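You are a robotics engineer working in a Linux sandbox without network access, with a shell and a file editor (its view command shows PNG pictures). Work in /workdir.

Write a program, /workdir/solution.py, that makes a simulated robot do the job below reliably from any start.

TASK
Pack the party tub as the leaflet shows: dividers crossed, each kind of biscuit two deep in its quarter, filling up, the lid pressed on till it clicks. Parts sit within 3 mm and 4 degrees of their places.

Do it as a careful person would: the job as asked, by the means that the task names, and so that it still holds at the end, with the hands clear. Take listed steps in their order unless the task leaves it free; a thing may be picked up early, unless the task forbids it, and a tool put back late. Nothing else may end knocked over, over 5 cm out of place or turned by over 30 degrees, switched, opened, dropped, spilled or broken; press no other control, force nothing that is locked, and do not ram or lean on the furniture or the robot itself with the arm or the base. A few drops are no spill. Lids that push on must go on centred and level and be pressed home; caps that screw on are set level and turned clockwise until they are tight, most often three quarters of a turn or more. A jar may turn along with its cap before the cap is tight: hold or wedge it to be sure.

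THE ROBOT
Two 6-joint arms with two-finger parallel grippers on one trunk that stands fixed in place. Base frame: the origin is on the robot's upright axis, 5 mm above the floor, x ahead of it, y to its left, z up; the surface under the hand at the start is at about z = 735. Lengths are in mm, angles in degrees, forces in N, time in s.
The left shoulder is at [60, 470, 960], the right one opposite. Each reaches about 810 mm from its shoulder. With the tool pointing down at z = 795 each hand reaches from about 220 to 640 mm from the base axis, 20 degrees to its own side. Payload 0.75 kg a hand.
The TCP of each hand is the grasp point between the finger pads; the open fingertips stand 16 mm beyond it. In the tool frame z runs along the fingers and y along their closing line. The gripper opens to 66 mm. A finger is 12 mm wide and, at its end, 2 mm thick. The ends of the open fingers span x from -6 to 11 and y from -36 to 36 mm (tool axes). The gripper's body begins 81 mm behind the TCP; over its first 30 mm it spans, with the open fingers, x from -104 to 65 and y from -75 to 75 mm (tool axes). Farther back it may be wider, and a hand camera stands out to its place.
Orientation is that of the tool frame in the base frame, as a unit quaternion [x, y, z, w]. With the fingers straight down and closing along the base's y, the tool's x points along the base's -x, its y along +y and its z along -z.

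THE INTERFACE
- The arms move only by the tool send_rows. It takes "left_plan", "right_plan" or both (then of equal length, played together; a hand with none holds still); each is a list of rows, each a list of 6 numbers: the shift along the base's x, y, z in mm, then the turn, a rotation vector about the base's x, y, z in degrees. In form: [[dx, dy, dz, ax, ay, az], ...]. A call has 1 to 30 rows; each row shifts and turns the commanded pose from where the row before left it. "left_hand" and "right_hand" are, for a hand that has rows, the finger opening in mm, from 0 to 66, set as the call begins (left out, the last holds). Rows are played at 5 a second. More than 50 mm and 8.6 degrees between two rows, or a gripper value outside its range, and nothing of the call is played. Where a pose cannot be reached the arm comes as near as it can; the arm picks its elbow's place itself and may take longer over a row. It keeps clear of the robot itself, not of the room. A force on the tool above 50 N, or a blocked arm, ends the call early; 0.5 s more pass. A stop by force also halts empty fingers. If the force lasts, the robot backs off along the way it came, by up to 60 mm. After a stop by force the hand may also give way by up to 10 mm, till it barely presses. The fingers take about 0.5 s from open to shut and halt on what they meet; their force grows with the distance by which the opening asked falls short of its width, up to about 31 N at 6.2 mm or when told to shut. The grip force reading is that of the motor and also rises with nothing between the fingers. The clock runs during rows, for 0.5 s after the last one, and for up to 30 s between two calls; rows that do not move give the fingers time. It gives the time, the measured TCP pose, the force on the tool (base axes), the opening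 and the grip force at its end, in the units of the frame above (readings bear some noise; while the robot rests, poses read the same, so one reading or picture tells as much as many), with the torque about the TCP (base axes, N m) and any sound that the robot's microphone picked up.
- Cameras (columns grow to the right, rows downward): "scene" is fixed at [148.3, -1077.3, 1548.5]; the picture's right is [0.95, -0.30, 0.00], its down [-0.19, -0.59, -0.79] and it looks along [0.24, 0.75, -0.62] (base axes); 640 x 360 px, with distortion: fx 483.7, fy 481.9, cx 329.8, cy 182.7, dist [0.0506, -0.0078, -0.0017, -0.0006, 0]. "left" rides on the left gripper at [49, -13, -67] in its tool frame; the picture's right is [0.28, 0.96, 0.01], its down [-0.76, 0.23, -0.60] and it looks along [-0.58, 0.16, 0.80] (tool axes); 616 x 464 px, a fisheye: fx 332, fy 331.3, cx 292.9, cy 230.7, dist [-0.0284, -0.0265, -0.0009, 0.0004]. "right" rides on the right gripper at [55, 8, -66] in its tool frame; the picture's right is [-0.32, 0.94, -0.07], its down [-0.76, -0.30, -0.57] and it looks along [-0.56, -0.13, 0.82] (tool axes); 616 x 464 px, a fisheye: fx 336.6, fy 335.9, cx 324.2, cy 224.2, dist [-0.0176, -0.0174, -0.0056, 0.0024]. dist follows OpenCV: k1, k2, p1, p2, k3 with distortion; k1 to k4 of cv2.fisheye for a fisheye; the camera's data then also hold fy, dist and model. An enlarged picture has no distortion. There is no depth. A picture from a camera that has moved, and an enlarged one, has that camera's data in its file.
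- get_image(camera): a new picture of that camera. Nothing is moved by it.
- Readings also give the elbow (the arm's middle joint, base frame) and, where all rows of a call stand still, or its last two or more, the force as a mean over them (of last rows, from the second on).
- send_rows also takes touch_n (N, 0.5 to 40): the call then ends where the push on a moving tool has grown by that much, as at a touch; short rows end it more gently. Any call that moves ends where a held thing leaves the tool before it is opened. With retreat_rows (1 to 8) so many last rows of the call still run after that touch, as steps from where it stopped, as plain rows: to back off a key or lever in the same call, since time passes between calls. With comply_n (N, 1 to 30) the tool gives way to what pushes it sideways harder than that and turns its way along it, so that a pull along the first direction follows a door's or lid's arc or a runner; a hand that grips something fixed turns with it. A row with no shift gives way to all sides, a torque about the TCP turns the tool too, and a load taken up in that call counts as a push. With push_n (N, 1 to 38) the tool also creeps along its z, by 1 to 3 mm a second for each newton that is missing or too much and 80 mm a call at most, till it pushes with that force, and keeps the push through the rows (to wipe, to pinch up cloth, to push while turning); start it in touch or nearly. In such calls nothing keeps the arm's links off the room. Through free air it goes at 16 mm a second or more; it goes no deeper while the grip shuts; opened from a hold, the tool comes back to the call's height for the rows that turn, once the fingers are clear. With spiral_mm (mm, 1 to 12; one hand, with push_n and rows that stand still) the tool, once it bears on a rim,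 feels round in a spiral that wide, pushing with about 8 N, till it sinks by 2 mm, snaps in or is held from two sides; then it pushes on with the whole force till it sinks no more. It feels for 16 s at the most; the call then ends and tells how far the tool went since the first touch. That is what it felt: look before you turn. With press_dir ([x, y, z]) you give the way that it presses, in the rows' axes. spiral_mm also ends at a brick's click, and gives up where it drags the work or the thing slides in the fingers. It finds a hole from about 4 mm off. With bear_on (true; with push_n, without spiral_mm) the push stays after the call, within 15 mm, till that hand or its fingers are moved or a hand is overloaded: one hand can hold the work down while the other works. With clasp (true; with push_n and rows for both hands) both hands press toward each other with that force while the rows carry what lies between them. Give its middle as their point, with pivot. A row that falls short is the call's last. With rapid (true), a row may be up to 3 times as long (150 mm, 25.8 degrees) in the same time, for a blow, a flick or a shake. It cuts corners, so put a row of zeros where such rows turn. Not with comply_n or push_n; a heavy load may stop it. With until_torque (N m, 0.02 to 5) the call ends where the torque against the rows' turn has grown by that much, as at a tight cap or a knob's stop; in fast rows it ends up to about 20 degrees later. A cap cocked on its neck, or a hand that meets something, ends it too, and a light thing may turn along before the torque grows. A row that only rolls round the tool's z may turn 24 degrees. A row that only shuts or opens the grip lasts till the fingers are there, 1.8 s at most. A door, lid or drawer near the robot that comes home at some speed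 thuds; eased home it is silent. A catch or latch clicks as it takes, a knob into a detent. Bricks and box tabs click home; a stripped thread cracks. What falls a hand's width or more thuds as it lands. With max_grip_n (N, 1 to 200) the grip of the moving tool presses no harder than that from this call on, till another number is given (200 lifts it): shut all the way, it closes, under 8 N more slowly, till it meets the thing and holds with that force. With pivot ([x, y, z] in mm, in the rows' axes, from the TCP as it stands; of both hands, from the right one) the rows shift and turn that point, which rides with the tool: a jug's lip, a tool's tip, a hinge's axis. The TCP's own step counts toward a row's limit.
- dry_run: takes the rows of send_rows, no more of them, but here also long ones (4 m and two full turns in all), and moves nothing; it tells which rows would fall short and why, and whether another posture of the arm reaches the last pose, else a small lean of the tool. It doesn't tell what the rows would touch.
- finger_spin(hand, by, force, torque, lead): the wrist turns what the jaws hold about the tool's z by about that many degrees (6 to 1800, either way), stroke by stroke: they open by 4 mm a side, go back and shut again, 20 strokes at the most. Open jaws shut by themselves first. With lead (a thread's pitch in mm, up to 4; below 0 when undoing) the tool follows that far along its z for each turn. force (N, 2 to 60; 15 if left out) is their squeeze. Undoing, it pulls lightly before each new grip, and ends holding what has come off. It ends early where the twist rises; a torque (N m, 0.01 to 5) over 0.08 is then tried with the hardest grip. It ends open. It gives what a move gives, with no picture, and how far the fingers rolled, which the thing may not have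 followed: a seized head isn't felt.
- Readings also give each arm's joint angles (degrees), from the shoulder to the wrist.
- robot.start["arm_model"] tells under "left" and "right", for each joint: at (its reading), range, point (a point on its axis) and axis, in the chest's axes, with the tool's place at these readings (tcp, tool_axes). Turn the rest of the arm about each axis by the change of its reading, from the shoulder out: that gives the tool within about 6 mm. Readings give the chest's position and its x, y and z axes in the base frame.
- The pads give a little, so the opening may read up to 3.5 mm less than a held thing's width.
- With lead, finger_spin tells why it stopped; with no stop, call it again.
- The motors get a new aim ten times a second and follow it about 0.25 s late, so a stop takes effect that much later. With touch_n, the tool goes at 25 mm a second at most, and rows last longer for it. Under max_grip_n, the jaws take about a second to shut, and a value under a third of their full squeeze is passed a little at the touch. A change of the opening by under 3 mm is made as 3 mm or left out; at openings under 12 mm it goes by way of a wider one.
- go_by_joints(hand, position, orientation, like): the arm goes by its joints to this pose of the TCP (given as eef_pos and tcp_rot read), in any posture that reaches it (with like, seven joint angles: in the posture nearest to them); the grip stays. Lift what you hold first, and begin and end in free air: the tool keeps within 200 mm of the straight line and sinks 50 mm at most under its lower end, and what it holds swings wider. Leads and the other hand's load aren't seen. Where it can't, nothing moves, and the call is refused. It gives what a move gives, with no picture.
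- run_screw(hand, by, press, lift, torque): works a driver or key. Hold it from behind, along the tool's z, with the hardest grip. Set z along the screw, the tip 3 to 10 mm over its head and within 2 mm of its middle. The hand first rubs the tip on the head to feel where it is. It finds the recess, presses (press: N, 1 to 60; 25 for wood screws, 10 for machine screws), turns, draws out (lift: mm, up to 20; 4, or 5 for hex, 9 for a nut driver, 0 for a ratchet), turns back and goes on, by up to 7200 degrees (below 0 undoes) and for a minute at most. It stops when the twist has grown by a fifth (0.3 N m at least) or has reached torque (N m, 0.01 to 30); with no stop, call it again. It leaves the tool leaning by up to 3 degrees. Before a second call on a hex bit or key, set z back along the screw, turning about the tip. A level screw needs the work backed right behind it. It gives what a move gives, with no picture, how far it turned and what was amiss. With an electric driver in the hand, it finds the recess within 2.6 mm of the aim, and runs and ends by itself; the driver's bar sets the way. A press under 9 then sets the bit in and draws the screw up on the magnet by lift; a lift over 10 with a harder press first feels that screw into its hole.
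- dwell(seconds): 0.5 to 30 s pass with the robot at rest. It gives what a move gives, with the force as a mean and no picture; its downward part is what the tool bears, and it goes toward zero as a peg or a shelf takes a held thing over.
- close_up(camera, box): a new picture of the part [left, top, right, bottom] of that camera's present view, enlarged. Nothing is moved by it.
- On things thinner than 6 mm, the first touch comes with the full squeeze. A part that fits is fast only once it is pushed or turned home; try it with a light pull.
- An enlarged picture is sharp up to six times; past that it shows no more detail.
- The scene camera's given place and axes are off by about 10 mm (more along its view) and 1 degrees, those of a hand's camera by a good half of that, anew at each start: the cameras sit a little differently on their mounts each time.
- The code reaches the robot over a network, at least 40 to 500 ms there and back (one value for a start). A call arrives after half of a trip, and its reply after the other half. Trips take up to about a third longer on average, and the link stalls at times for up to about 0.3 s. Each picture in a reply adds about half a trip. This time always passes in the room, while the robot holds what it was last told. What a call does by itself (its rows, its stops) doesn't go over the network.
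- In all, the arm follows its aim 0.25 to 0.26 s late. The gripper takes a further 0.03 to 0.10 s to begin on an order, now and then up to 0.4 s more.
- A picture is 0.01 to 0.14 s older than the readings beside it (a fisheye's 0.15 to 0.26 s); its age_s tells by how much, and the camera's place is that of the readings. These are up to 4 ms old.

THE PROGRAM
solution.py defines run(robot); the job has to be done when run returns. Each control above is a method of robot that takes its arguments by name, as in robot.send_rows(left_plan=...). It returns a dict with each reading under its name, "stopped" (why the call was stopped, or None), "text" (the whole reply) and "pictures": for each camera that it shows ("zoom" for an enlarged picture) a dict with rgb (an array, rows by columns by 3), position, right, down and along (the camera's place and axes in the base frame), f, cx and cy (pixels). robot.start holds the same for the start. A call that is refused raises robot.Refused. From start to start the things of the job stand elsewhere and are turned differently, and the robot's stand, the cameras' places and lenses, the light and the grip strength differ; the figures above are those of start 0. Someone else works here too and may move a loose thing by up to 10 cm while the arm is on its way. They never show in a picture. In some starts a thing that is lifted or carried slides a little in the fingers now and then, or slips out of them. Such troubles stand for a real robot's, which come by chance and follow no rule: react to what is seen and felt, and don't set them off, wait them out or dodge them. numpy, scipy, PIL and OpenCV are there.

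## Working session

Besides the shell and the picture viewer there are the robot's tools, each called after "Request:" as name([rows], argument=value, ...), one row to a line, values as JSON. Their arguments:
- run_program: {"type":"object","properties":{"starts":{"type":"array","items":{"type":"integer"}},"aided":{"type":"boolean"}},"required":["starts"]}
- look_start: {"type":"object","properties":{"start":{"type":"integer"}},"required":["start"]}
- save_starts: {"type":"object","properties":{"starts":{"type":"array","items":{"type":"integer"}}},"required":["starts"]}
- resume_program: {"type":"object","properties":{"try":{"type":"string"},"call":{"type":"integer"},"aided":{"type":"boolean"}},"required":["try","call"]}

Start 0 reads:
time_s: 0.0
left_eef_pos: [336.0, 249.4, 1024.7]
left_tcp_rot: [0.0, 1.0, 0.003, -0.004]
left_force: [-0.2, -1.6, 0.4]
left_moment: [0.02, 0.01, 0.0]
left_opening: 65.9
left_grip_force: 0.2
left_joint angles: [38.6, -0.3, 0.0, 97.2, 0.1, 83.7, 38.6]
left_elbow: [105.0, 434.1, 1260.2]
right_eef_pos: [342.5, -89.5, 998.5]
right_tcp_rot: [0.0, 1.0, -0.005, -0.004]
right_force: [0.8, 0.6, -0.2]
right_moment: [-0.03, -0.03, 0.0]
right_opening: 65.9
right_grip_force: 0.1
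right_joint angles: [53.4, 24.1, 0.0, 68.1, 0.0, 88.7, 53.3]
right_elbow: [165.1, -327.9, 1210.0]
chest position: [0.0, -0.1, 959.9]
chest axes: [[1.0, 0.0, 0.0], [0.0, 1.0, 0.0], [0.0, 0.0, 1.0]]
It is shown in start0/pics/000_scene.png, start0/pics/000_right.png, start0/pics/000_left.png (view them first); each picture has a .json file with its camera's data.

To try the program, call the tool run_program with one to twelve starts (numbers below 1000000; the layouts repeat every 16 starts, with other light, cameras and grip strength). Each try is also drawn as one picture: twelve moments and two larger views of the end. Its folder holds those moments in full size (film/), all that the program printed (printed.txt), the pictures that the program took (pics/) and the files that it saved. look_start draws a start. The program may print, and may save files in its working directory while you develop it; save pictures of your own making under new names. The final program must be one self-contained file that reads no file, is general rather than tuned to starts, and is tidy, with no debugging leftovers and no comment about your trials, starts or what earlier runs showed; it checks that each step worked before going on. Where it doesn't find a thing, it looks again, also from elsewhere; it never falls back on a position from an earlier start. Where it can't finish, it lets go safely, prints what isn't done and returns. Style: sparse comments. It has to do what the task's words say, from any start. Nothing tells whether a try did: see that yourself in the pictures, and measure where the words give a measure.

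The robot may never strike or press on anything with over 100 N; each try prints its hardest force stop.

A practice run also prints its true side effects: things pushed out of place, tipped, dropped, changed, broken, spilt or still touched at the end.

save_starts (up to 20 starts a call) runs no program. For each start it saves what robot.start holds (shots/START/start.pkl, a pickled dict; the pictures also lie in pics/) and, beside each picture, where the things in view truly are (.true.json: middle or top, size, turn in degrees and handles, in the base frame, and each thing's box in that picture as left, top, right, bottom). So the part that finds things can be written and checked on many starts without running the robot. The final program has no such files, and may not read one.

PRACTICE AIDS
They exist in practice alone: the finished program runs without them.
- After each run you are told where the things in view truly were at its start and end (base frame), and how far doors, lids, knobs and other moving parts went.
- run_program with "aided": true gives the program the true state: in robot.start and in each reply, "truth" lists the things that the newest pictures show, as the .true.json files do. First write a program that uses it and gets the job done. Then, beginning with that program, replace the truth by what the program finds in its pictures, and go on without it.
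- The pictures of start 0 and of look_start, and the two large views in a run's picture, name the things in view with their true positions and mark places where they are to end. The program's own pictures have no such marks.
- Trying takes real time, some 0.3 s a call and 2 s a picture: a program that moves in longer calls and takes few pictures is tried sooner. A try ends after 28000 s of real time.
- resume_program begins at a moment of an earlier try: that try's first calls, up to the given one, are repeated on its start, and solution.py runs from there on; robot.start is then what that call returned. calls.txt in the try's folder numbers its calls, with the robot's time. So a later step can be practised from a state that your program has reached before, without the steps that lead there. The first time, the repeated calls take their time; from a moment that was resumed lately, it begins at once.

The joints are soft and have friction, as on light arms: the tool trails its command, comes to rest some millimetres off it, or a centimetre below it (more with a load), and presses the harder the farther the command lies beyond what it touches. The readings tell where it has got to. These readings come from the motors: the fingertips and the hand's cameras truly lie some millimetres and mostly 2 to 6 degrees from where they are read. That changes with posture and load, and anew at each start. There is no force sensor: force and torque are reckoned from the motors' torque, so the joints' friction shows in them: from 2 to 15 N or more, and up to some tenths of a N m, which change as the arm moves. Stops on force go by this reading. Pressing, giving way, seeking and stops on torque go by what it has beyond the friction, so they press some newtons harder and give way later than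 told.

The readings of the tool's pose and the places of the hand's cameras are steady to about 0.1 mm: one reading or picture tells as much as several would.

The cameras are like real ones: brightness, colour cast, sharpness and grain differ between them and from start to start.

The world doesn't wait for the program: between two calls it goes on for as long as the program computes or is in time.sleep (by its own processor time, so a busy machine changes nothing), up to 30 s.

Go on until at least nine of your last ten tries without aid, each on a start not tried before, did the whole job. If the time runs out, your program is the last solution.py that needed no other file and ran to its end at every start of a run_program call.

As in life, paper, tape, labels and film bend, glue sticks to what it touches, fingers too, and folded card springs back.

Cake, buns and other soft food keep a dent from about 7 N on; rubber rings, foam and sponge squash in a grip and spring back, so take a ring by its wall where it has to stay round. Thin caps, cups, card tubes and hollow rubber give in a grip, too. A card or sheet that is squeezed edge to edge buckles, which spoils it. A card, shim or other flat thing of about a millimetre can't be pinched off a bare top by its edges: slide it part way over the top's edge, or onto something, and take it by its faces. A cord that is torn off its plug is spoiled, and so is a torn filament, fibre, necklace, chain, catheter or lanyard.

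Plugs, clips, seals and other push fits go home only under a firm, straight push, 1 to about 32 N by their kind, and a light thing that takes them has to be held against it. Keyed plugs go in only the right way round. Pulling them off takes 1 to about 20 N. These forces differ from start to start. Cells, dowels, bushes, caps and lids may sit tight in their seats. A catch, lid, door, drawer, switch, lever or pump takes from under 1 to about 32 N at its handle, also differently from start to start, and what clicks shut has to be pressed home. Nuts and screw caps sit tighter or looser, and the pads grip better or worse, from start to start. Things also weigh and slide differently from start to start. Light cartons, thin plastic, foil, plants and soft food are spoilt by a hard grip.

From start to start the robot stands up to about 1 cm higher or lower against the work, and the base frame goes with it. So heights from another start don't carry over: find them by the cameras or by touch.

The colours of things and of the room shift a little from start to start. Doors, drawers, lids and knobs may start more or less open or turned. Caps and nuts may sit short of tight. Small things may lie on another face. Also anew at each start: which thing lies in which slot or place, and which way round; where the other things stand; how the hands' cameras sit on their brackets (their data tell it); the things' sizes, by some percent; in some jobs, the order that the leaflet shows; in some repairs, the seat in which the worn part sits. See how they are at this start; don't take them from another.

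```bash
cd /workdir; ls -laR . | head -50; cat start0/pics/*.json; nproc; free -g; python3 -V; python3 -c "import cv2, scipy, numpy; print(cv2.__version__, scipy.__version__, numpy.__version__)"; pip list 2>/dev/null
```

```text
.:
total 16
drwxr-xr-x  4 agent agent 4096 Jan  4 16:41 .
drwxr-xr-x 22 root  root  4096 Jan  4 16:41 ..
drwxr-xr-x  2 agent agent 4096 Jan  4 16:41 pics
drwxr-xr-x  3 agent agent 4096 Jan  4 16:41 start0

./pics:
total 8
drwxr-xr-x 2 agent agent 4096 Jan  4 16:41 .
drwxr-xr-x 4 agent agent 4096 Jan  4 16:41 ..

./start0:
total 12
drwxr-xr-x 3 agent agent 4096 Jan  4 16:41 .
drwxr-xr-x 4 agent agent 4096 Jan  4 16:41 ..
drwxr-xr-x 2 agent agent 4096 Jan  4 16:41 pics

./start0/pics:
total 1124
drwxr-xr-x 2 agent agent   4096 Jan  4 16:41 .
drwxr-xr-x 3 agent agent   4096 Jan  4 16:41 ..
-rw-r--r-- 1 agent agent    274 Jan  1  1970 000_left.json
-rw-r--r-- 1 agent agent 384982 Jan  1  1970 000_left.png
-rw-r--r-- 1 agent agent    271 Jan  1  1970 000_right.json
-rw-r--r-- 1 agent agent 390089 Jan  1  1970 000_right.png
-rw-r--r-- 1 agent agent    278 Jan  1  1970 000_scene.json
-rw-r--r-- 1 agent agent 350624 Jan  1  1970 000_scene.png
{"position": [286.9, 237.3, 1091.2], "right": [-0.2842, 0.9588, -0.0023], "down": [0.7687, 0.2292, 0.597], "along": [0.5729, 0.1678, -0.8022], "f": 332.0, "cx": 292.9, "cy": 230.7, "fy": 331.3, "dist": [-0.0284, -0.0265, -0.0009, 0.0004], "model": "fisheye", "age_s": 0.205}{"position": [287.4, -80.9, 1064.7], "right": [0.3211, 0.9454, 0.056], "down": [0.77, -0.295, 0.5658], "along": [0.5513, -0.1386, -0.8227], "f": 336.6, "cx": 324.2, "cy": 224.2, "fy": 335.9, "dist": [-0.0176, -0.0174, -0.0056, 0.0024], "model": "fisheye", "age_s": 0.242}{"position": [148.3, -1077.3, 1548.5], "right": [0.9537, -0.3009, 0.0], "down":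 [-0.1857, -0.5886, -0.7868], "along": [0.2367, 0.7503, -0.6172], "f": 483.7, "cx": 329.8, "cy": 182.7, "fy": 481.9, "dist": [0.0506, -0.0078, -0.0017, -0.0006, 0], "model": "radial", "age_s": 0.116}2
               total        used        free      shared  buff/cache   available
Mem:               3           0           3           0           0           3
Swap:              0           0           0
Python 3.13.15
4.12.0 1.16.1 2.3.5
```

View /workdir/start0/pics/000_scene.png

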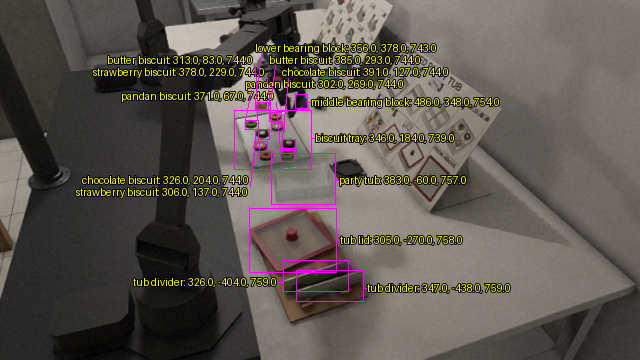

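View /workdir/start0/pics/000_right.png

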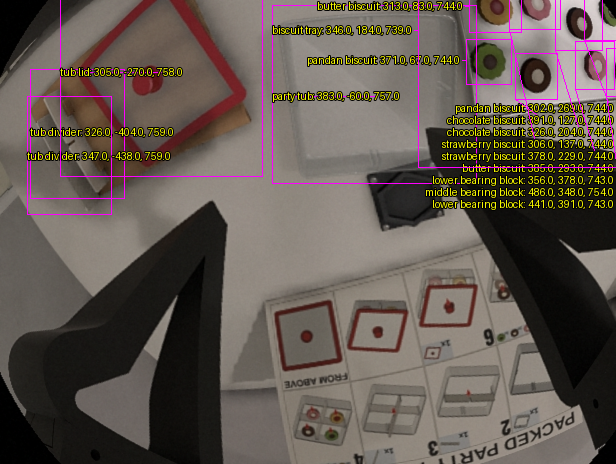

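View /workdir/start0/pics/000_left.png

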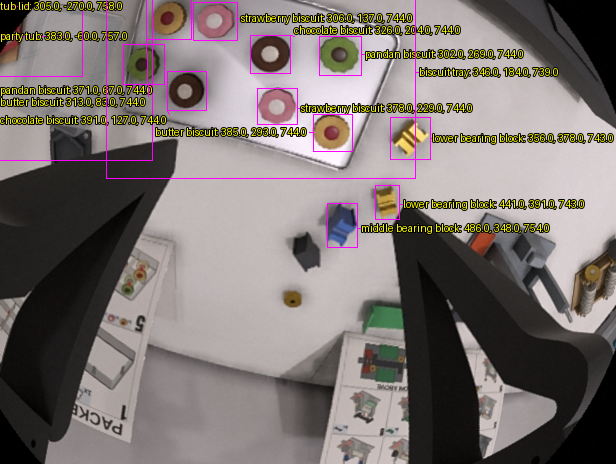

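Request:
save_starts(starts=[0,1,2,3,4,5,6,7,8,9,10,11,12,13,14,15])

```text
shots/0: start.pkl, pics/000_scene.true.json, pics/000_right.true.json, pics/000_left.true.json
shots/1: start.pkl, pics/000_scene.true.json, pics/000_right.true.json, pics/000_left.true.json
shots/2: start.pkl, pics/000_scene.true.json, pics/000_right.true.json, pics/000_left.true.json
shots/3: start.pkl, pics/000_scene.true.json, pics/000_right.true.json, pics/000_left.true.json
shots/4: start.pkl, pics/000_scene.true.json, pics/000_right.true.json, pics/000_left.true.json
shots/5: start.pkl, pics/000_scene.true.json, pics/000_right.true.json, pics/000_left.true.json
shots/6: start.pkl, pics/000_scene.true.json, pics/000_right.true.json, pics/000_left.true.json
shots/7: start.pkl, pics/000_scene.true.json, pics/000_right.true.json, pics/000_left.true.json
shots/8: start.pkl, pics/000_scene.true.json, pics/000_right.true.json, pics/000_left.true.json
shots/9: start.pkl, pics/000_scene.true.json, pics/000_right.true.json, pics/000_left.true.json
shots/10: start.pkl, pics/000_scene.true.json, pics/000_right.true.json, pics/000_left.true.json
shots/11: start.pkl, pics/000_scene.true.json, pics/000_right.true.json, pics/000_left.true.json
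shots/12: start.pkl, pics/000_scene.true.json, pics/000_right.true.json, pics/000_left.true.json
shots/13: start.pkl, pics/000_scene.true.json, pics/000_right.true.json, pics/000_left.true.json
shots/14: start.pkl, pics/000_scene.true.json, pics/000_right.true.json, pics/000_left.true.json
shots/15: start.pkl, pics/000_scene.true.json, pics/000_right.true.json, pics/000_left.true.json
```

```bash
cd /workdir; ls -R shots/0; cat shots/0/pics/000_scene.true.json; echo; python3 -c "
import pickle
s=pickle.load(open('shots/0/start.pkl','rb'))
for k,v in s.items():
    if k=='pictures':
        for c,p in v.items(): print(c,{a:(b if a!='rgb' else b.shape) for a,b in p.items()})
    else: print(k,':',v)
"
```

```text
shots/0:
pics
start.pkl

shots/0/pics:
000_left.json
000_left.png
000_left.true.json
000_right.json
000_right.png
000_right.true.json
000_scene.json
000_scene.png
000_scene.true.json
{"time_s": 0.0, "things": [{"name": "party tub", "centre": [383.0, -60.0, 757.0], "size": [153.0, 153.0, 45.0], "yaw": -98.0, "tilt": 0, "foot_top_z": [735.0, 780.0], "box": [271, 153, 335, 204]}, {"name": "tub divider", "centre": [326.0, -404.0, 759.0], "size": [145.0, 3.0, 32.0], "yaw": -174.0, "tilt": 0, "foot_top_z": [742.0, 775.0], "box": [283, 260, 348, 291]}, {"name": "tub divider", "centre": [347.0, -438.0, 759.0], "size": [145.0, 3.0, 32.0], "yaw": -175.0, "tilt": 180, "foot_top_z": [742.0, 775.0], "box": [296, 270, 363, 301]}, {"name": "pandan biscuit", "centre": [371.0, 67.0, 744.0], "size": [40.0, 40.0, 11.0], "yaw": 18.0, "tilt": 0, "foot_top_z": [738.0, 750.0], "box": [280, 150, 294, 161]}, {"name": "pandan biscuit", "centre": [302.0, 269.0, 744.0], "size": [40.0, 40.0, 11.0], "yaw": -10.0, "tilt": 0, "foot_top_z": [738.0, 750.0], "box": [245, 120, 258, 129]}, {"name":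 "chocolate biscuit", "centre": [391.0, 127.0, 744.0], "size": [40.0, 40.0, 11.0], "yaw": 37.0, "tilt": 0, "foot_top_z": [738.0, 750.0], "box": [282, 139, 295, 148]}, {"name": "chocolate biscuit", "centre": [326.0, 204.0, 744.0], "size": [40.0, 40.0, 11.0], "yaw": -118.0, "tilt": 0, "foot_top_z": [738.0, 750.0], "box": [255, 129, 269, 139]}, {"name": "strawberry biscuit", "centre": [306.0, 137.0, 744.0], "size": [40.0, 40.0, 11.0], "yaw": 66.0, "tilt": 0, "foot_top_z": [738.0, 750.0], "box": [254, 141, 267, 151]}, {"name": "strawberry biscuit", "centre": [378.0, 229.0, 744.0], "size": [40.0, 40.0, 11.0], "yaw": 40.0, "tilt": 0, "foot_top_z": [738.0, 750.0], "box": [271, 122, 284, 131]}, {"name": "butter biscuit", "centre": [385.0, 293.0, 744.0], "size": [40.0, 40.0, 11.0], "yaw": 77.0, "tilt": 0, "foot_top_z": [738.0, 750.0], "box": [269, 112, 281, 121]}, {"name": "butter biscuit", "centre": [313.0, 83.0, 744.0], "size": [40.0, 40.0, 11.0], "yaw": -99.0, "tilt": 0, "foot_top_z": [738.0, 750.0], "box": [259, 151, 273, 161]}, {"name": "tub lid", "centre": [305.0, -270.0, 758.0], "size": [154.0, 154.0, 31.0], "yaw": -165.0, "tilt": 0, "foot_top_z": [742.0, 773.0], "box": [249, 208, 336, 272]}, {"name": "biscuit tray", "centre": [346.0, 184.0, 739.0], "size": [284.0, 173.0, 9.0], "yaw": -87.0, "tilt": 0, "foot_top_z": [735.0, 744.0], "box": [234, 110, 311, 169]}, {"name": "lower bearing block", "centre": [356.0, 378.0, 743.0], "size": [21.0, 35.0, 17.0], "yaw": -107.0, "tilt": 0, "foot_top_z": [735.0, 751.0], "box": [255, 102, 268, 109]}, {"name": "middle bearing block", "centre": [486.0, 348.0, 754.0], "size": [21.0, 35.0, 38.0], "yaw": -96.0, "tilt": 0, "foot_top_z": [735.0, 773.0], "box": [295, 94, 307, 108]}, {"name": "lower bearing block", "centre": [441.0, 391.0, 743.0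], "size": [21.0, 35.0, 17.0], "yaw": -52.0, "tilt": 0, "foot_top_z": [735.0, 751.0]}]}
stopped : None
text : time_s: 0.0
left_eef_pos: [336.0, 249.4, 1024.7]
left_tcp_rot: [0.0, 1.0, 0.003, -0.004]
left_force: [-0.2, -1.6, 0.4]
left_moment: [0.02, 0.01, 0.0]
left_opening: 65.9
left_grip_force: 0.2
left_joint angles: [38.6, -0.3, 0.0, 97.2, 0.1, 83.7, 38.6]
left_elbow: [105.0, 434.1, 1260.2]
right_eef_pos: [342.5, -89.5, 998.5]
right_tcp_rot: [0.0, 1.0, -0.005, -0.004]
right_force: [0.8, 0.6, -0.2]
right_moment: [-0.03, -0.03, 0.0]
right_opening: 65.9
right_grip_force: 0.1
right_joint angles: [53.4, 24.1, 0.0, 68.1, 0.0, 88.7, 53.3]
right_elbow: [165.1, -327.9, 1210.0]
chest position: [0.0, -0.1, 959.9]
chest axes: [[1.0, 0.0, 0.0], [0.0, 1.0, 0.0], [0.0, 0.0, 1.0]]
time_s : 0.0
left_eef_pos : [336.0, 249.4, 1024.7]
left_tcp_rot : [0.0, 1.0, 0.003, -0.004]
left_force : [-0.2, -1.6, 0.4]
left_moment : [0.02, 0.01, 0.0]
left_opening : 65.9
left_grip_force : 0.2
left_joint angles : [38.6, -0.3, 0.0, 97.2, 0.1, 83.7, 38.6]
left_elbow : [105.0, 434.1, 1260.2]
right_eef_pos : [342.5, -89.5, 998.5]
right_tcp_rot : [0.0, 1.0, -0.005, -0.004]
right_force : [0.8, 0.6, -0.2]
right_moment : [-0.03, -0.03, 0.0]
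right_opening : 65.9
right_grip_force : 0.1
right_joint angles : [53.4, 24.1, 0.0, 68.1, 0.0, 88.7, 53.3]
right_elbow : [165.1, -327.9, 1210.0]
chest position : [0.0, -0.1, 959.9]
chest axes : [[1.0, 0.0, 0.0], [0.0, 1.0, 0.0], [0.0, 0.0, 1.0]]
scene {'position': array([  148.3, -1077.3,  1548.5]), 'right': array([ 0.9537, -0.3009,  0.    ]), 'down': array([-0.1857, -0.5886, -0.7868]), 'along': array([ 0.2367,  0.7503, -0.6172]), 'f': 483.7, 'cx': 329.8, 'cy': 182.7, 'fy': 481.9, 'dist': array([ 0.0506, -0.0078, -0.0017, -0.0006,  0.    ]), 'model': 'radial', 'age_s': 0.116, 'rgb': (360, 640, 3)}
right {'position': array([ 287.4,  -80.9, 1064.7]), 'right': array([0.3211, 0.9454, 0.056 ]), 'down': array([ 0.77  , -0.295 ,  0.5658]), 'along': array([ 0.5513, -0.1386, -0.8227]), 'f': 336.6, 'cx': 324.2, 'cy': 224.2, 'fy': 335.9, 'dist': array([-0.0176, -0.0174, -0.0056,  0.0024]), 'model': 'fisheye', 'age_s': 0.242, 'rgb': (464, 616, 3)}
left {'position': array([ 286.9,  237.3, 1091.2]), 'right': array([-0.2842,  0.9588, -0.0023]), 'down': array([0.7687, 0.2292, 0.597 ]), 'along': array([ 0.5729,  0.1678, -0.8022]), 'f': 332.0, 'cx': 292.9, 'cy': 230.7, 'fy': 331.3, 'dist': array([-0.0284, -0.0265, -0.0009,  0.0004]), 'model': 'fisheye', 'age_s': 0.205, 'rgb': (464, 616, 3)}
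arm_model : {'left': {'at': [38.61, -0.35, 0.0, 97.24, 0.09, 83.74, 38.58], 'range': [[-175.0, 175.0], [-104.0, 70.0], [0.0, 0.0], [2.0, 178.0], [-175.0, 175.0], [-105.0, 126.0], [-175.0, 175.0]], 'point': [[60.0, 470.0, -48.1], [60.0, 470.0, 0.0], [60.0, 470.0, 0.0], [105.1, 434.0, 300.4], [260.3, 310.1, 276.4], [337.9, 248.1, 264.3], [336.8, 248.7, 159.6]], 'axis': [[0.0, 0.0, -1.0], [0.624, 0.7814, 0.0], [0.0, 0.0, 0.0], [0.624, 0.7814, 0.0], [-0.7758, 0.6195, 0.12], [0.6238, 0.7816, -0.0016], [0.0096, -0.0056, 0.9999]], 'slides': [False, False, False, False, False, False, False], 'tcp': [336.0, 249.3, 64.6], 'tool_axes': [[-1.0, -0.0006, 0.0088], [-0.0005, 1.0, 0.0056], [-0.0088, 0.0056, -0.9999]]}, 'right': {'at': [53.42, 24.1, 0.0, 68.06, 0.03, 88.67, 53.33], 'range': [[-175.0, 175.0], [-104.0, 70.0], [0.0, 0.0], [2.0, 178.0], [-175.0, 175.0], [-105.0, 126.0], [-175.0, 175.0]], 'point': [[60.0, -470.0, -48.0], [60.0, -470.0, 0.0], [60.0, -470.0, 0.0], [165.4, -328.0, 249.5], [284.5, -167.5, 242.0], [344.1, -87.3, 238.3], [343.1, -88.4, 133.5]], 'axis': [[0.0, 0.0, 1.0], [-0.803, 0.596, 0.0], [0.0, 0.0, 0.0], [-0.803, 0.596, 0.0], [0.5956, 0.8024, -0.0376], [-0.803, 0.596, 0.0005], [-0.0089, -0.0112, -0.9999]], 'slides': [False, False, False, False, False, False, False], 'tcp': [342.4, -89.5, 38.5], 'tool_axes': [[-1.0, -0.0007, 0.0081], [-0.0008, 0.9999, -0.0112], [-0.0081, -0.0112, -0.9999]]}}
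```

Request:
look_start(start=1)

```text
time_s: 0.0
left_eef_pos: [353.9, 13.9, 1019.0]
left_tcp_rot: [0.002, 1.0, 0.004, -0.005]
left_force: [3.0, -4.7, 1.4]
left_moment: [0.09, 0.04, -0.02]
left_opening: 65.9
left_grip_force: 0.1
left_joint angles: [57.1, 48.6, 0.0, 21.0, 0.2, 111.3, 57.0]
left_elbow: [202.8, 247.9, 1114.2]
right_eef_pos: [336.8, -403.6, 981.2]
right_tcp_rot: [-0.001, 1.0, -0.002, -0.003]
right_force: [-0.5, -0.1, -0.1]
right_moment: [0.0, 0.08, -0.01]
right_opening: 65.9
right_grip_force: 0.1
right_joint angles: [13.6, -11.5, 0.0, 117.9, -0.1, 74.1, 13.5]
right_elbow: [59.0, -469.9, 1266.0]
chest position: [0.1, -0.0, 960.0]
chest axes: [[1.0, 0.0, 0.0], [0.0, 1.0, 0.0], [0.0, 0.0, 1.0]]
pictures: runs/002_start1/pics/000_scene.png, runs/002_start1/pics/000_right.png, runs/002_start1/pics/000_left.png
```

```bash
cd /workdir; mkdir -p tools view; cat > tools/mont.py <<'E'
import sys, cv2, numpy as np
def mont(files,out,cols=2,scale=1.0,label=True):
    ims=[]
    for f in files:
        im=cv2.imread(f) if isinstance(f,str) else f
        im=cv2.resize(im,None,fx=scale,fy=scale,interpolation=cv2.INTER_AREA if scale<1 else cv2.INTER_CUBIC)
        if label and isinstance(f,str): cv2.putText(im,f[-30:],(3,12),0,0.4,(0,255,255),1)
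        ims.append(im)
    h=max(i.shape[0] for i in ims); w=max(i.shape[1] for i in ims)
    rows=(len(ims)+cols-1)//cols
    M=np.zeros((rows*h,cols*w,3),np.uint8)
    for k,i in enumerate(ims):
        M[k//cols*h:k//cols*h+i.shape[0],k%cols*w:k%cols*w+i.shape[1]]=i
    cv2.imwrite(out,M)
if __name__=='__main__':
    mont(sys.argv[4:],sys.argv[1],int(sys.argv[2]),float(sys.argv[3]))
E
python3 tools/mont.py view/a.png 3 1 $(for i in 0 1 2 3 4 5 6 7 8; do echo shots/$i/pics/000_scene.png; done)
python3 tools/mont.py view/b.png 3 1 $(for i in 9 10 11 12 13 14 15; do echo shots/$i/pics/000_scene.png; done)
python3 - <<'E'
import json,pickle
for i in range(16):
    s=pickle.load(open(f'shots/{i}/start.pkl','rb'))
    print('START',i,'L',s['left_eef_pos'],'R',s['right_eef_pos'],'scene',s['pictures']['scene']['position'],s['pictures']['scene']['f'])
    T=json.load(open(f'shots/{i}/pics/000_scene.true.json'))['things']
    o=[]
    for t in T:
        if 'biscuit' in t['name'] and 'tray' not in t['name']: 
            b=t;continue
        if 'tub' in t['name'] or 'tray' in t['name']: print('   ',t['name'],t['centre'],t['size'],t['yaw'],t['tilt'],t['foot_top_z'])
        else: o.append(t['name'])
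    print('    bisc',b['size'],b['foot_top_z'],o)
E
```

```text
START 0 L [336.0, 249.4, 1024.7] R [342.5, -89.5, 998.5] scene [  148.3 -1077.3  1548.5] 483.7
    party tub [383.0, -60.0, 757.0] [153.0, 153.0, 45.0] -98.0 0 [735.0, 780.0]
    tub divider [326.0, -404.0, 759.0] [145.0, 3.0, 32.0] -174.0 0 [742.0, 775.0]
    tub divider [347.0, -438.0, 759.0] [145.0, 3.0, 32.0] -175.0 180 [742.0, 775.0]
    tub lid [305.0, -270.0, 758.0] [154.0, 154.0, 31.0] -165.0 0 [742.0, 773.0]
    biscuit tray [346.0, 184.0, 739.0] [284.0, 173.0, 9.0] -87.0 0 [735.0, 744.0]
    bisc [40.0, 40.0, 11.0] [738.0, 750.0] ['lower bearing block', 'middle bearing block', 'lower bearing block']
START 1 L [353.9, 13.9, 1019.0] R [336.8, -403.6, 981.2] scene [  95.7 -202.4 1791.4] 314.3
    party tub [401.0, -345.0, 760.0] [167.0, 167.0, 49.0] -95.0 0 [735.0, 784.0]
    tub divider [297.0, -692.0, 761.0] [159.0, 3.0, 35.0] 157.0 0 [744.0, 779.0]
    tub divider [296.0, -741.0, 761.0] [159.0, 3.0, 35.0] 157.0 180 [744.0, 779.0]
    tub lid [319.0, -558.0, 760.0] [169.0, 169.0, 33.0] 2.0 0 [744.0, 777.0]
    biscuit tray [394.0, -69.0, 740.0] [300.0, 152.0, 10.0] -90.0 0 [735.0, 745.0]
    bisc [43.0, 43.0, 13.0] [739.0, 752.0] ['lid board', 'lower bearing block', 'lower bearing block']
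START 2 L [349.7, 54.4, 1008.2] R [394.3, -469.8, 1004.4] scene [  85.7 -491.4 1766.9] 319.9
    party tub [314.0, -282.0, 756.0] [160.0, 160.0, 47.0] -96.0 0 [733.0, 780.0]
    tub divider [251.0, -602.0, 758.0] [152.0, 3.0, 34.0] 170.0 0 [741.0, 775.0]
    tub divider [228.0, -672.0, 758.0] [152.0, 3.0, 34.0] 171.0 180 [741.0, 775.0]
    tub lid [252.0, -474.0, 757.0] [162.0, 162.0, 32.0] -107.0 0 [741.0, 773.0]
    biscuit tray [271.0, 53.0, 738.0] [296.0, 153.0, 10.0] -112.0 0 [733.0, 742.0]
    bisc [42.0, 42.0, 12.0] [737.0, 749.0] ['lower bearing block', 'middle bearing block', 'lid board']
START 3 L [328.7, 132.5, 1037.2] R [323.5, -144.5, 1036.1] scene [ 397.2 -236.2 1838.9] 387.9
    party tub [486.0, -114.0, 769.0] [149.0, 149.0, 44.0] -84.0 0 [747.0, 791.0]
    tub divider [628.0, -431.0, 771.0] [141.0, 3.0, 32.0] -163.0 0 [755.0, 786.0]
    tub divider [663.0, -467.0, 771.0] [141.0, 3.0, 32.0] -136.0 180 [755.0, 786.0]
    tub lid [577.0, -302.0, 770.0] [150.0, 150.0, 30.0] -21.0 0 [755.0, 785.0]
    biscuit tray [382.0, 133.0, 752.0] [294.0, 150.0, 10.0] -84.0 0 [747.0, 757.0]
    bisc [39.0, 39.0, 11.0] [751.0, 762.0] ['lower bearing block', 'lower bearing block', 'middle bearing block']
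START 4 L [419.6, 378.8, 1023.8] R [351.6, -32.6, 954.2] scene [ 209.1  -87.8 1783.1] 430.0
    party tub [422.0, -43.0, 761.0] [155.0, 155.0, 46.0] -99.0 0 [738.0, 784.0]
    tub divider [411.0, -379.0, 763.0] [148.0, 3.0, 33.0] -166.0 0 [746.0, 779.0]
    tub divider [423.0, -417.0, 763.0] [148.0, 3.0, 33.0] -168.0 180 [746.0, 779.0]
    tub lid [388.0, -271.0, 762.0] [157.0, 157.0, 31.0] 23.0 0 [746.0, 777.0]
    bisc [40.0, 40.0, 12.0] [743.0, 754.0] ['lower bearing block', 'lower bearing block', 'middle bearing block', 'middle bearing block']
START 5 L [359.8, 214.2, 1048.1] R [345.6, -75.9, 987.3] scene [ 301.1  -30.3 1790. ] 298.1
    party tub [420.0, -34.0, 763.0] [150.0, 150.0, 44.0] -67.0 0 [741.0, 785.0]
    tub divider [434.0, -371.0, 764.0] [143.0, 3.0, 32.0] -173.0 0 [748.0, 780.0]
    tub divider [434.0, -406.0, 764.0] [143.0, 3.0, 32.0] -167.0 180 [748.0, 780.0]
    tub lid [439.0, -258.0, 763.0] [152.0, 152.0, 30.0] -80.0 0 [748.0, 778.0]
    biscuit tray [281.0, 198.0, 746.0] [298.0, 163.0, 9.0] -82.0 0 [741.0, 750.0]
    bisc [39.0, 39.0, 11.0] [745.0, 756.0] ['middle bearing block', 'lower bearing block', 'lid board']
START 6 L [353.6, 5.2, 963.7] R [398.9, -356.7, 1088.4] scene [ -67.4 -507.1 2085.9] 493.4
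    party tub [327.0, -246.0, 772.0] [154.0, 154.0, 45.0] -103.0 0 [749.0, 794.0]
    tub divider [329.0, -576.0, 773.0] [147.0, 3.0, 33.0] 175.0 0 [757.0, 790.0]
    tub divider [314.0, -642.0, 773.0] [147.0, 3.0, 33.0] 176.0 180 [757.0, 790.0]
    tub lid [354.0, -449.0, 772.0] [156.0, 156.0, 31.0] -92.0 0 [757.0, 788.0]
    biscuit tray [378.0, 11.0, 754.0] [311.0, 169.0, 10.0] -108.0 0 [749.0, 759.0]
    bisc [40.0, 40.0, 12.0] [753.0, 765.0] ['lower bearing block', 'lower bearing block', 'middle bearing block']
START 7 L [323.9, 143.6, 1011.0] R [369.3, -195.7, 1016.7] scene [ 213.  -369.4 1847.2] 348.6
    party tub [374.0, -251.0, 769.0] [150.0, 150.0, 44.0] -99.0 0 [747.0, 791.0]
    tub divider [292.0, -584.0, 770.0] [143.0, 3.0, 32.0] 180.0 0 [754.0, 786.0]
    tub divider [301.0, -615.0, 770.0] [143.0, 3.0, 32.0] 172.0 180 [754.0, 786.0]
    tub lid [292.0, -463.0, 769.0] [152.0, 152.0, 30.0] -161.0 0 [754.0, 784.0]
    biscuit tray [335.0, 72.0, 752.0] [306.0, 153.0, 9.0] -90.0 0 [747.0, 756.0]
    bisc [39.0, 39.0, 11.0] [751.0, 762.0] ['lower bearing block', 'lower bearing block', 'middle bearing block']
START 8 L [346.4, 76.6, 1036.8] R [379.5, -174.6, 994.9] scene [ 334.4 -262.3 1864.9] 347.7
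    party tub [472.0, -197.0, 766.0] [169.0, 169.0, 50.0] -73.0 0 [741.0, 791.0]
    tub divider [499.0, -559.0, 767.0] [161.0, 3.0, 36.0] 158.0 0 [749.0, 785.0]
    tub divider [494.0, -627.0, 767.0] [161.0, 3.0, 36.0] -178.0 180 [749.0, 785.0]
    tub lid [477.0, -420.0, 766.0] [171.0, 171.0, 34.0] 97.0 0 [749.0, 783.0]
    biscuit tray [387.0, 68.0, 746.0] [307.0, 164.0, 11.0] -86.0 0 [741.0, 752.0]
    bisc [44.0, 44.0, 13.0] [745.0, 758.0] ['lower bearing block', 'lower bearing block', 'middle bearing block']
START 9 L [337.6, 107.5, 1008.9] R [321.6, -148.5, 1060.0] scene [  83.6 -320.  2188. ] 503.3
    party tub [402.0, -206.0, 764.0] [159.0, 159.0, 47.0] -97.0 0 [741.0, 788.0]
    tub divider [371.0, -567.0, 766.0] [152.0, 3.0, 34.0] 152.0 0 [749.0, 783.0]
    tub divider [324.0, -623.0, 766.0] [152.0, 3.0, 34.0] 147.0 180 [749.0, 783.0]
    tub lid [405.0, -463.0, 765.0] [161.0, 161.0, 32.0] -25.0 0 [749.0, 781.0]
    biscuit tray [364.0, 70.0, 746.0] [309.0, 159.0, 9.0] -97.0 0 [741.0, 750.0]
    bisc [41.0, 41.0, 12.0] [745.0, 757.0] ['middle bearing block', 'lower bearing block', 'lower bearing block']
START 10 L [381.3, 171.4, 995.5] R [376.3, -180.3, 992.8] scene [ -36.5  -19.2 2093.7] 474.2
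    party tub [405.0, -177.0, 767.0] [166.0, 166.0, 49.0] -68.0 0 [742.0, 791.0]
    tub divider [460.0, -527.0, 768.0] [158.0, 3.0, 35.0] -173.0 0 [751.0, 786.0]
    tub divider [467.0, -584.0, 768.0] [158.0, 3.0, 35.0] 164.0 180 [751.0, 786.0]
    tub lid [426.0, -407.0, 767.0] [168.0, 168.0, 33.0] -80.0 0 [751.0, 784.0]
    biscuit tray [318.0, 83.0, 748.0] [285.0, 153.0, 10.0] -82.0 0 [742.0, 753.0]
    bisc [43.0, 43.0, 12.0] [747.0, 759.0] ['lower bearing block', 'middle bearing block', 'middle bearing block']
START 11 L [289.2, 20.3, 1041.2] R [367.3, -302.2, 992.3] scene [  10.4 -327.6 1833.5] 455.5
    party tub [352.0, -269.0, 760.0] [156.0, 156.0, 46.0] 170.0 0 [737.0, 783.0]
    tub divider [315.0, -572.0, 762.0] [149.0, 3.0, 33.0] 176.0 0 [745.0, 778.0]
    tub divider [303.0, -637.0, 762.0] [149.0, 3.0, 33.0] 175.0 180 [745.0, 778.0]
    tub lid [326.0, -450.0, 761.0] [158.0, 158.0, 31.0] 84.0 0 [745.0, 776.0]
    biscuit tray [355.0, 31.0, 742.0] [290.0, 162.0, 10.0] -102.0 0 [737.0, 748.0]
    bisc [41.0, 41.0, 12.0] [741.0, 753.0] ['lid board', 'lower bearing block', 'middle bearing block']
START 12 L [324.8, 141.7, 1062.3] R [325.2, -139.9, 989.4] scene [ 122.5  -88.  1786.6] 338.5
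    party tub [360.0, -156.0, 758.0] [168.0, 168.0, 49.0] -89.0 0 [734.0, 783.0]
    tub divider [311.0, -524.0, 760.0] [160.0, 3.0, 36.0] 169.0 0 [742.0, 778.0]
    tub divider [300.0, -581.0, 760.0] [160.0, 3.0, 36.0] 169.0 180 [742.0, 778.0]
    tub lid [336.0, -399.0, 759.0] [170.0, 170.0, 34.0] 87.0 0 [742.0, 776.0]
    biscuit tray [376.0, 99.0, 738.0] [284.0, 157.0, 10.0] -93.0 0 [734.0, 743.0]
    bisc [44.0, 44.0, 13.0] [738.0, 750.0] ['lower bearing block', 'lower bearing block', 'middle bearing block']
START 13 L [275.5, 91.1, 1060.0] R [311.4, -167.8, 1055.2] scene [ 414.8 -257.1 1765.6] 327.2
    party tub [443.0, -149.0, 758.0] [148.0, 148.0, 43.0] -88.0 0 [736.0, 780.0]
    tub divider [541.0, -462.0, 760.0] [141.0, 3.0, 31.0] 157.0 0 [744.0, 775.0]
    tub divider [513.0, -490.0, 760.0] [141.0, 3.0, 31.0] 156.0 180 [744.0, 775.0]
    tub lid [531.0, -323.0, 759.0] [150.0, 150.0, 30.0] 4.0 0 [744.0, 773.0]
    biscuit tray [509.0, 111.0, 741.0] [303.0, 166.0, 10.0] -96.0 0 [736.0, 747.0]
    bisc [38.0, 38.0, 11.0] [740.0, 752.0] []
START 14 L [441.1, 305.6, 1007.5] R [347.9, -66.5, 1012.3] scene [  80.7  -42.2 2125. ] 478.9
    party tub [329.0, -77.0, 754.0] [155.0, 155.0, 45.0] -90.0 0 [731.0, 777.0]
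    tub divider [349.0, -409.0, 756.0] [147.0, 3.0, 33.0] -174.0 0 [739.0, 772.0]
    tub divider [355.0, -462.0, 756.0] [147.0, 3.0, 33.0] -156.0 180 [739.0, 772.0]
    tub lid [411.0, -289.0, 755.0] [157.0, 157.0, 31.0] -74.0 0 [739.0, 770.0]
    bisc [40.0, 40.0, 12.0] [736.0, 747.0] ['middle bearing block', 'lower bearing block', 'middle bearing block', 'lower bearing block']
START 15 L [334.3, 115.8, 980.9] R [442.6, -313.0, 1019.5] scene [ -76.6 -122.1 2081.4] 478.9
    party tub [439.0, -219.0, 759.0] [168.0, 168.0, 49.0] -98.0 0 [734.0, 784.0]
    tub divider [407.0, -584.0, 761.0] [160.0, 3.0, 36.0] 176.0 0 [743.0, 778.0]
    tub divider [396.0, -625.0, 761.0] [160.0, 3.0, 36.0] 172.0 180 [743.0, 778.0]
    tub lid [417.0, -448.0, 760.0] [170.0, 170.0, 34.0] 107.0 0 [743.0, 776.0]
    biscuit tray [353.0, 81.0, 739.0] [325.0, 167.0, 10.0] -73.0 0 [734.0, 744.0]
    bisc [44.0, 44.0, 13.0] [738.0, 751.0] ['lower bearing block', 'middle bearing block', 'lower bearing block']
```

View /workdir/view/a.png

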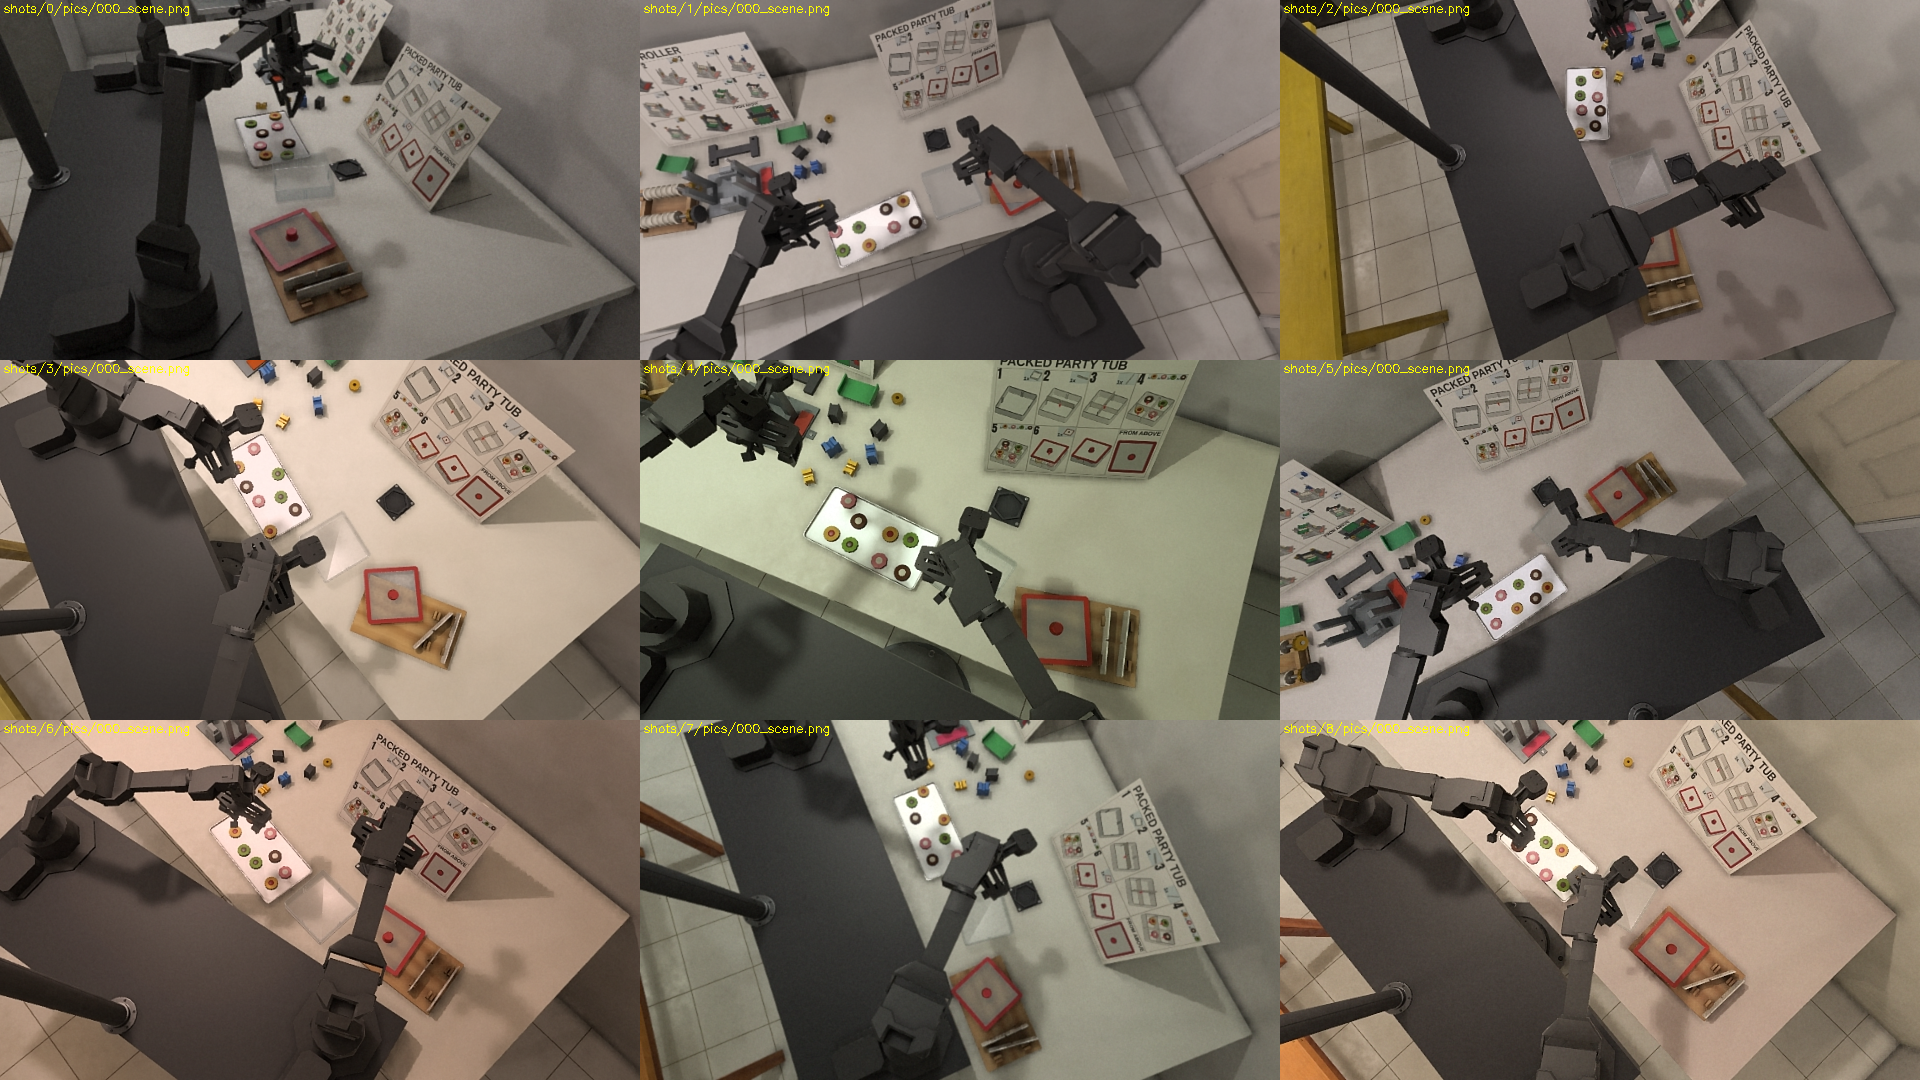

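View /workdir/view/b.png

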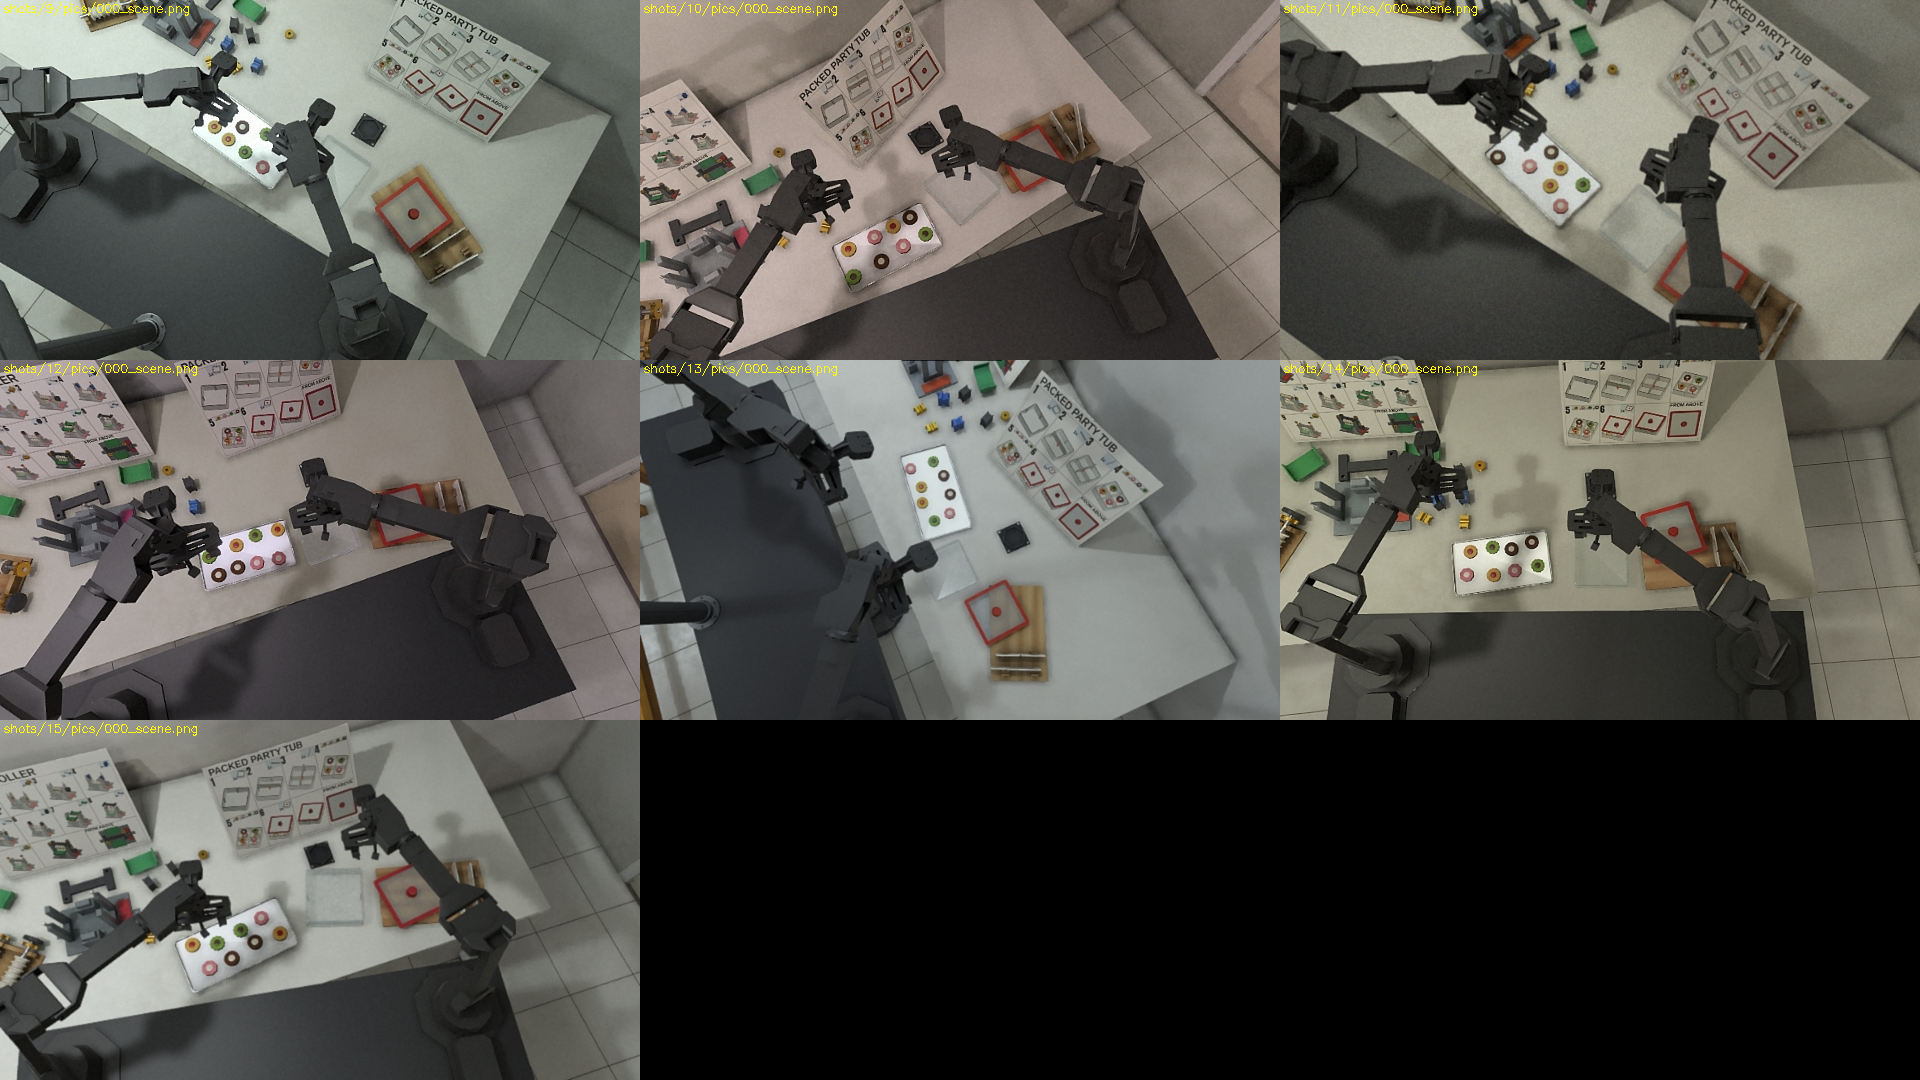

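```bash
cd /workdir; cat > solution.py <<'E'
import numpy as np, cv2, pickle
from scipy.spatial.transform import Rotation as Rot

def proj(p, X):
    X=np.atleast_2d(X)-p['position']
    c=np.stack([X@p['right'],X@p['down'],X@p['along']],1)
    d=p.get('dist'); m=p.get('model')
    if m=='fisheye':
        r=np.hypot(c[:,0],c[:,1]); th=np.arctan2(r,c[:,2])
        t=th*(1+d[0]*th**2+d[1]*th**4+d[2]*th**6+d[3]*th**8)
        x=c[:,0]/r*t;y=c[:,1]/r*t
    else:
        x=c[:,0]/c[:,2];y=c[:,1]/c[:,2]
    return np.stack([p['f']*x+p['cx'],p.get('fy',p['f'])*y+p['cy']],1)

def run(robot):
    s=robot.start
    print(s.keys())
    print(s.get('truth'))
    print([m for m in dir(robot) if not m.startswith('_')])
    r=robot.close_up(camera='scene',box=[350,40,520,210])
    print(r['text']); print({k:v for k,v in r['pictures']['zoom'].items() if k!='rgb'}, r['pictures']['zoom']['rgb'].shape)
    r=robot.close_up(camera='scene',box=[230,100,380,220])
    r=robot.close_up(camera='scene',box=[240,200,380,330])
    r=robot.close_up(camera='right',box=[260,250,600,464])
    print(r['text']); print({k:v for k,v in r['pictures']['zoom'].items() if k!='rgb'}, r['pictures']['zoom']['rgb'].shape)
    r=robot.close_up(camera='right',box=[260,0,500,190])
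    r=robot.close_up(camera='right',box=[10,0,270,220])
    r=robot.close_up(camera='left',box=[230,20,380,160])
    r=robot.send_rows(right_plan=[[0,0,0,0,0,0]]*2)
    print(r['text']); print(r.keys(), r['pictures'].keys())
    r=robot.send_rows(right_plan=[[10,0,0,0,-3,0]]*5)
    print(r['text'])
    r=robot.get_image(camera='right')
    print(r['text']); print(r.keys())
    r=robot.dry_run(right_plan=[[100,0,0,0,-3,0]]*5)
    print(r)
E
```

```text
(no output)
```

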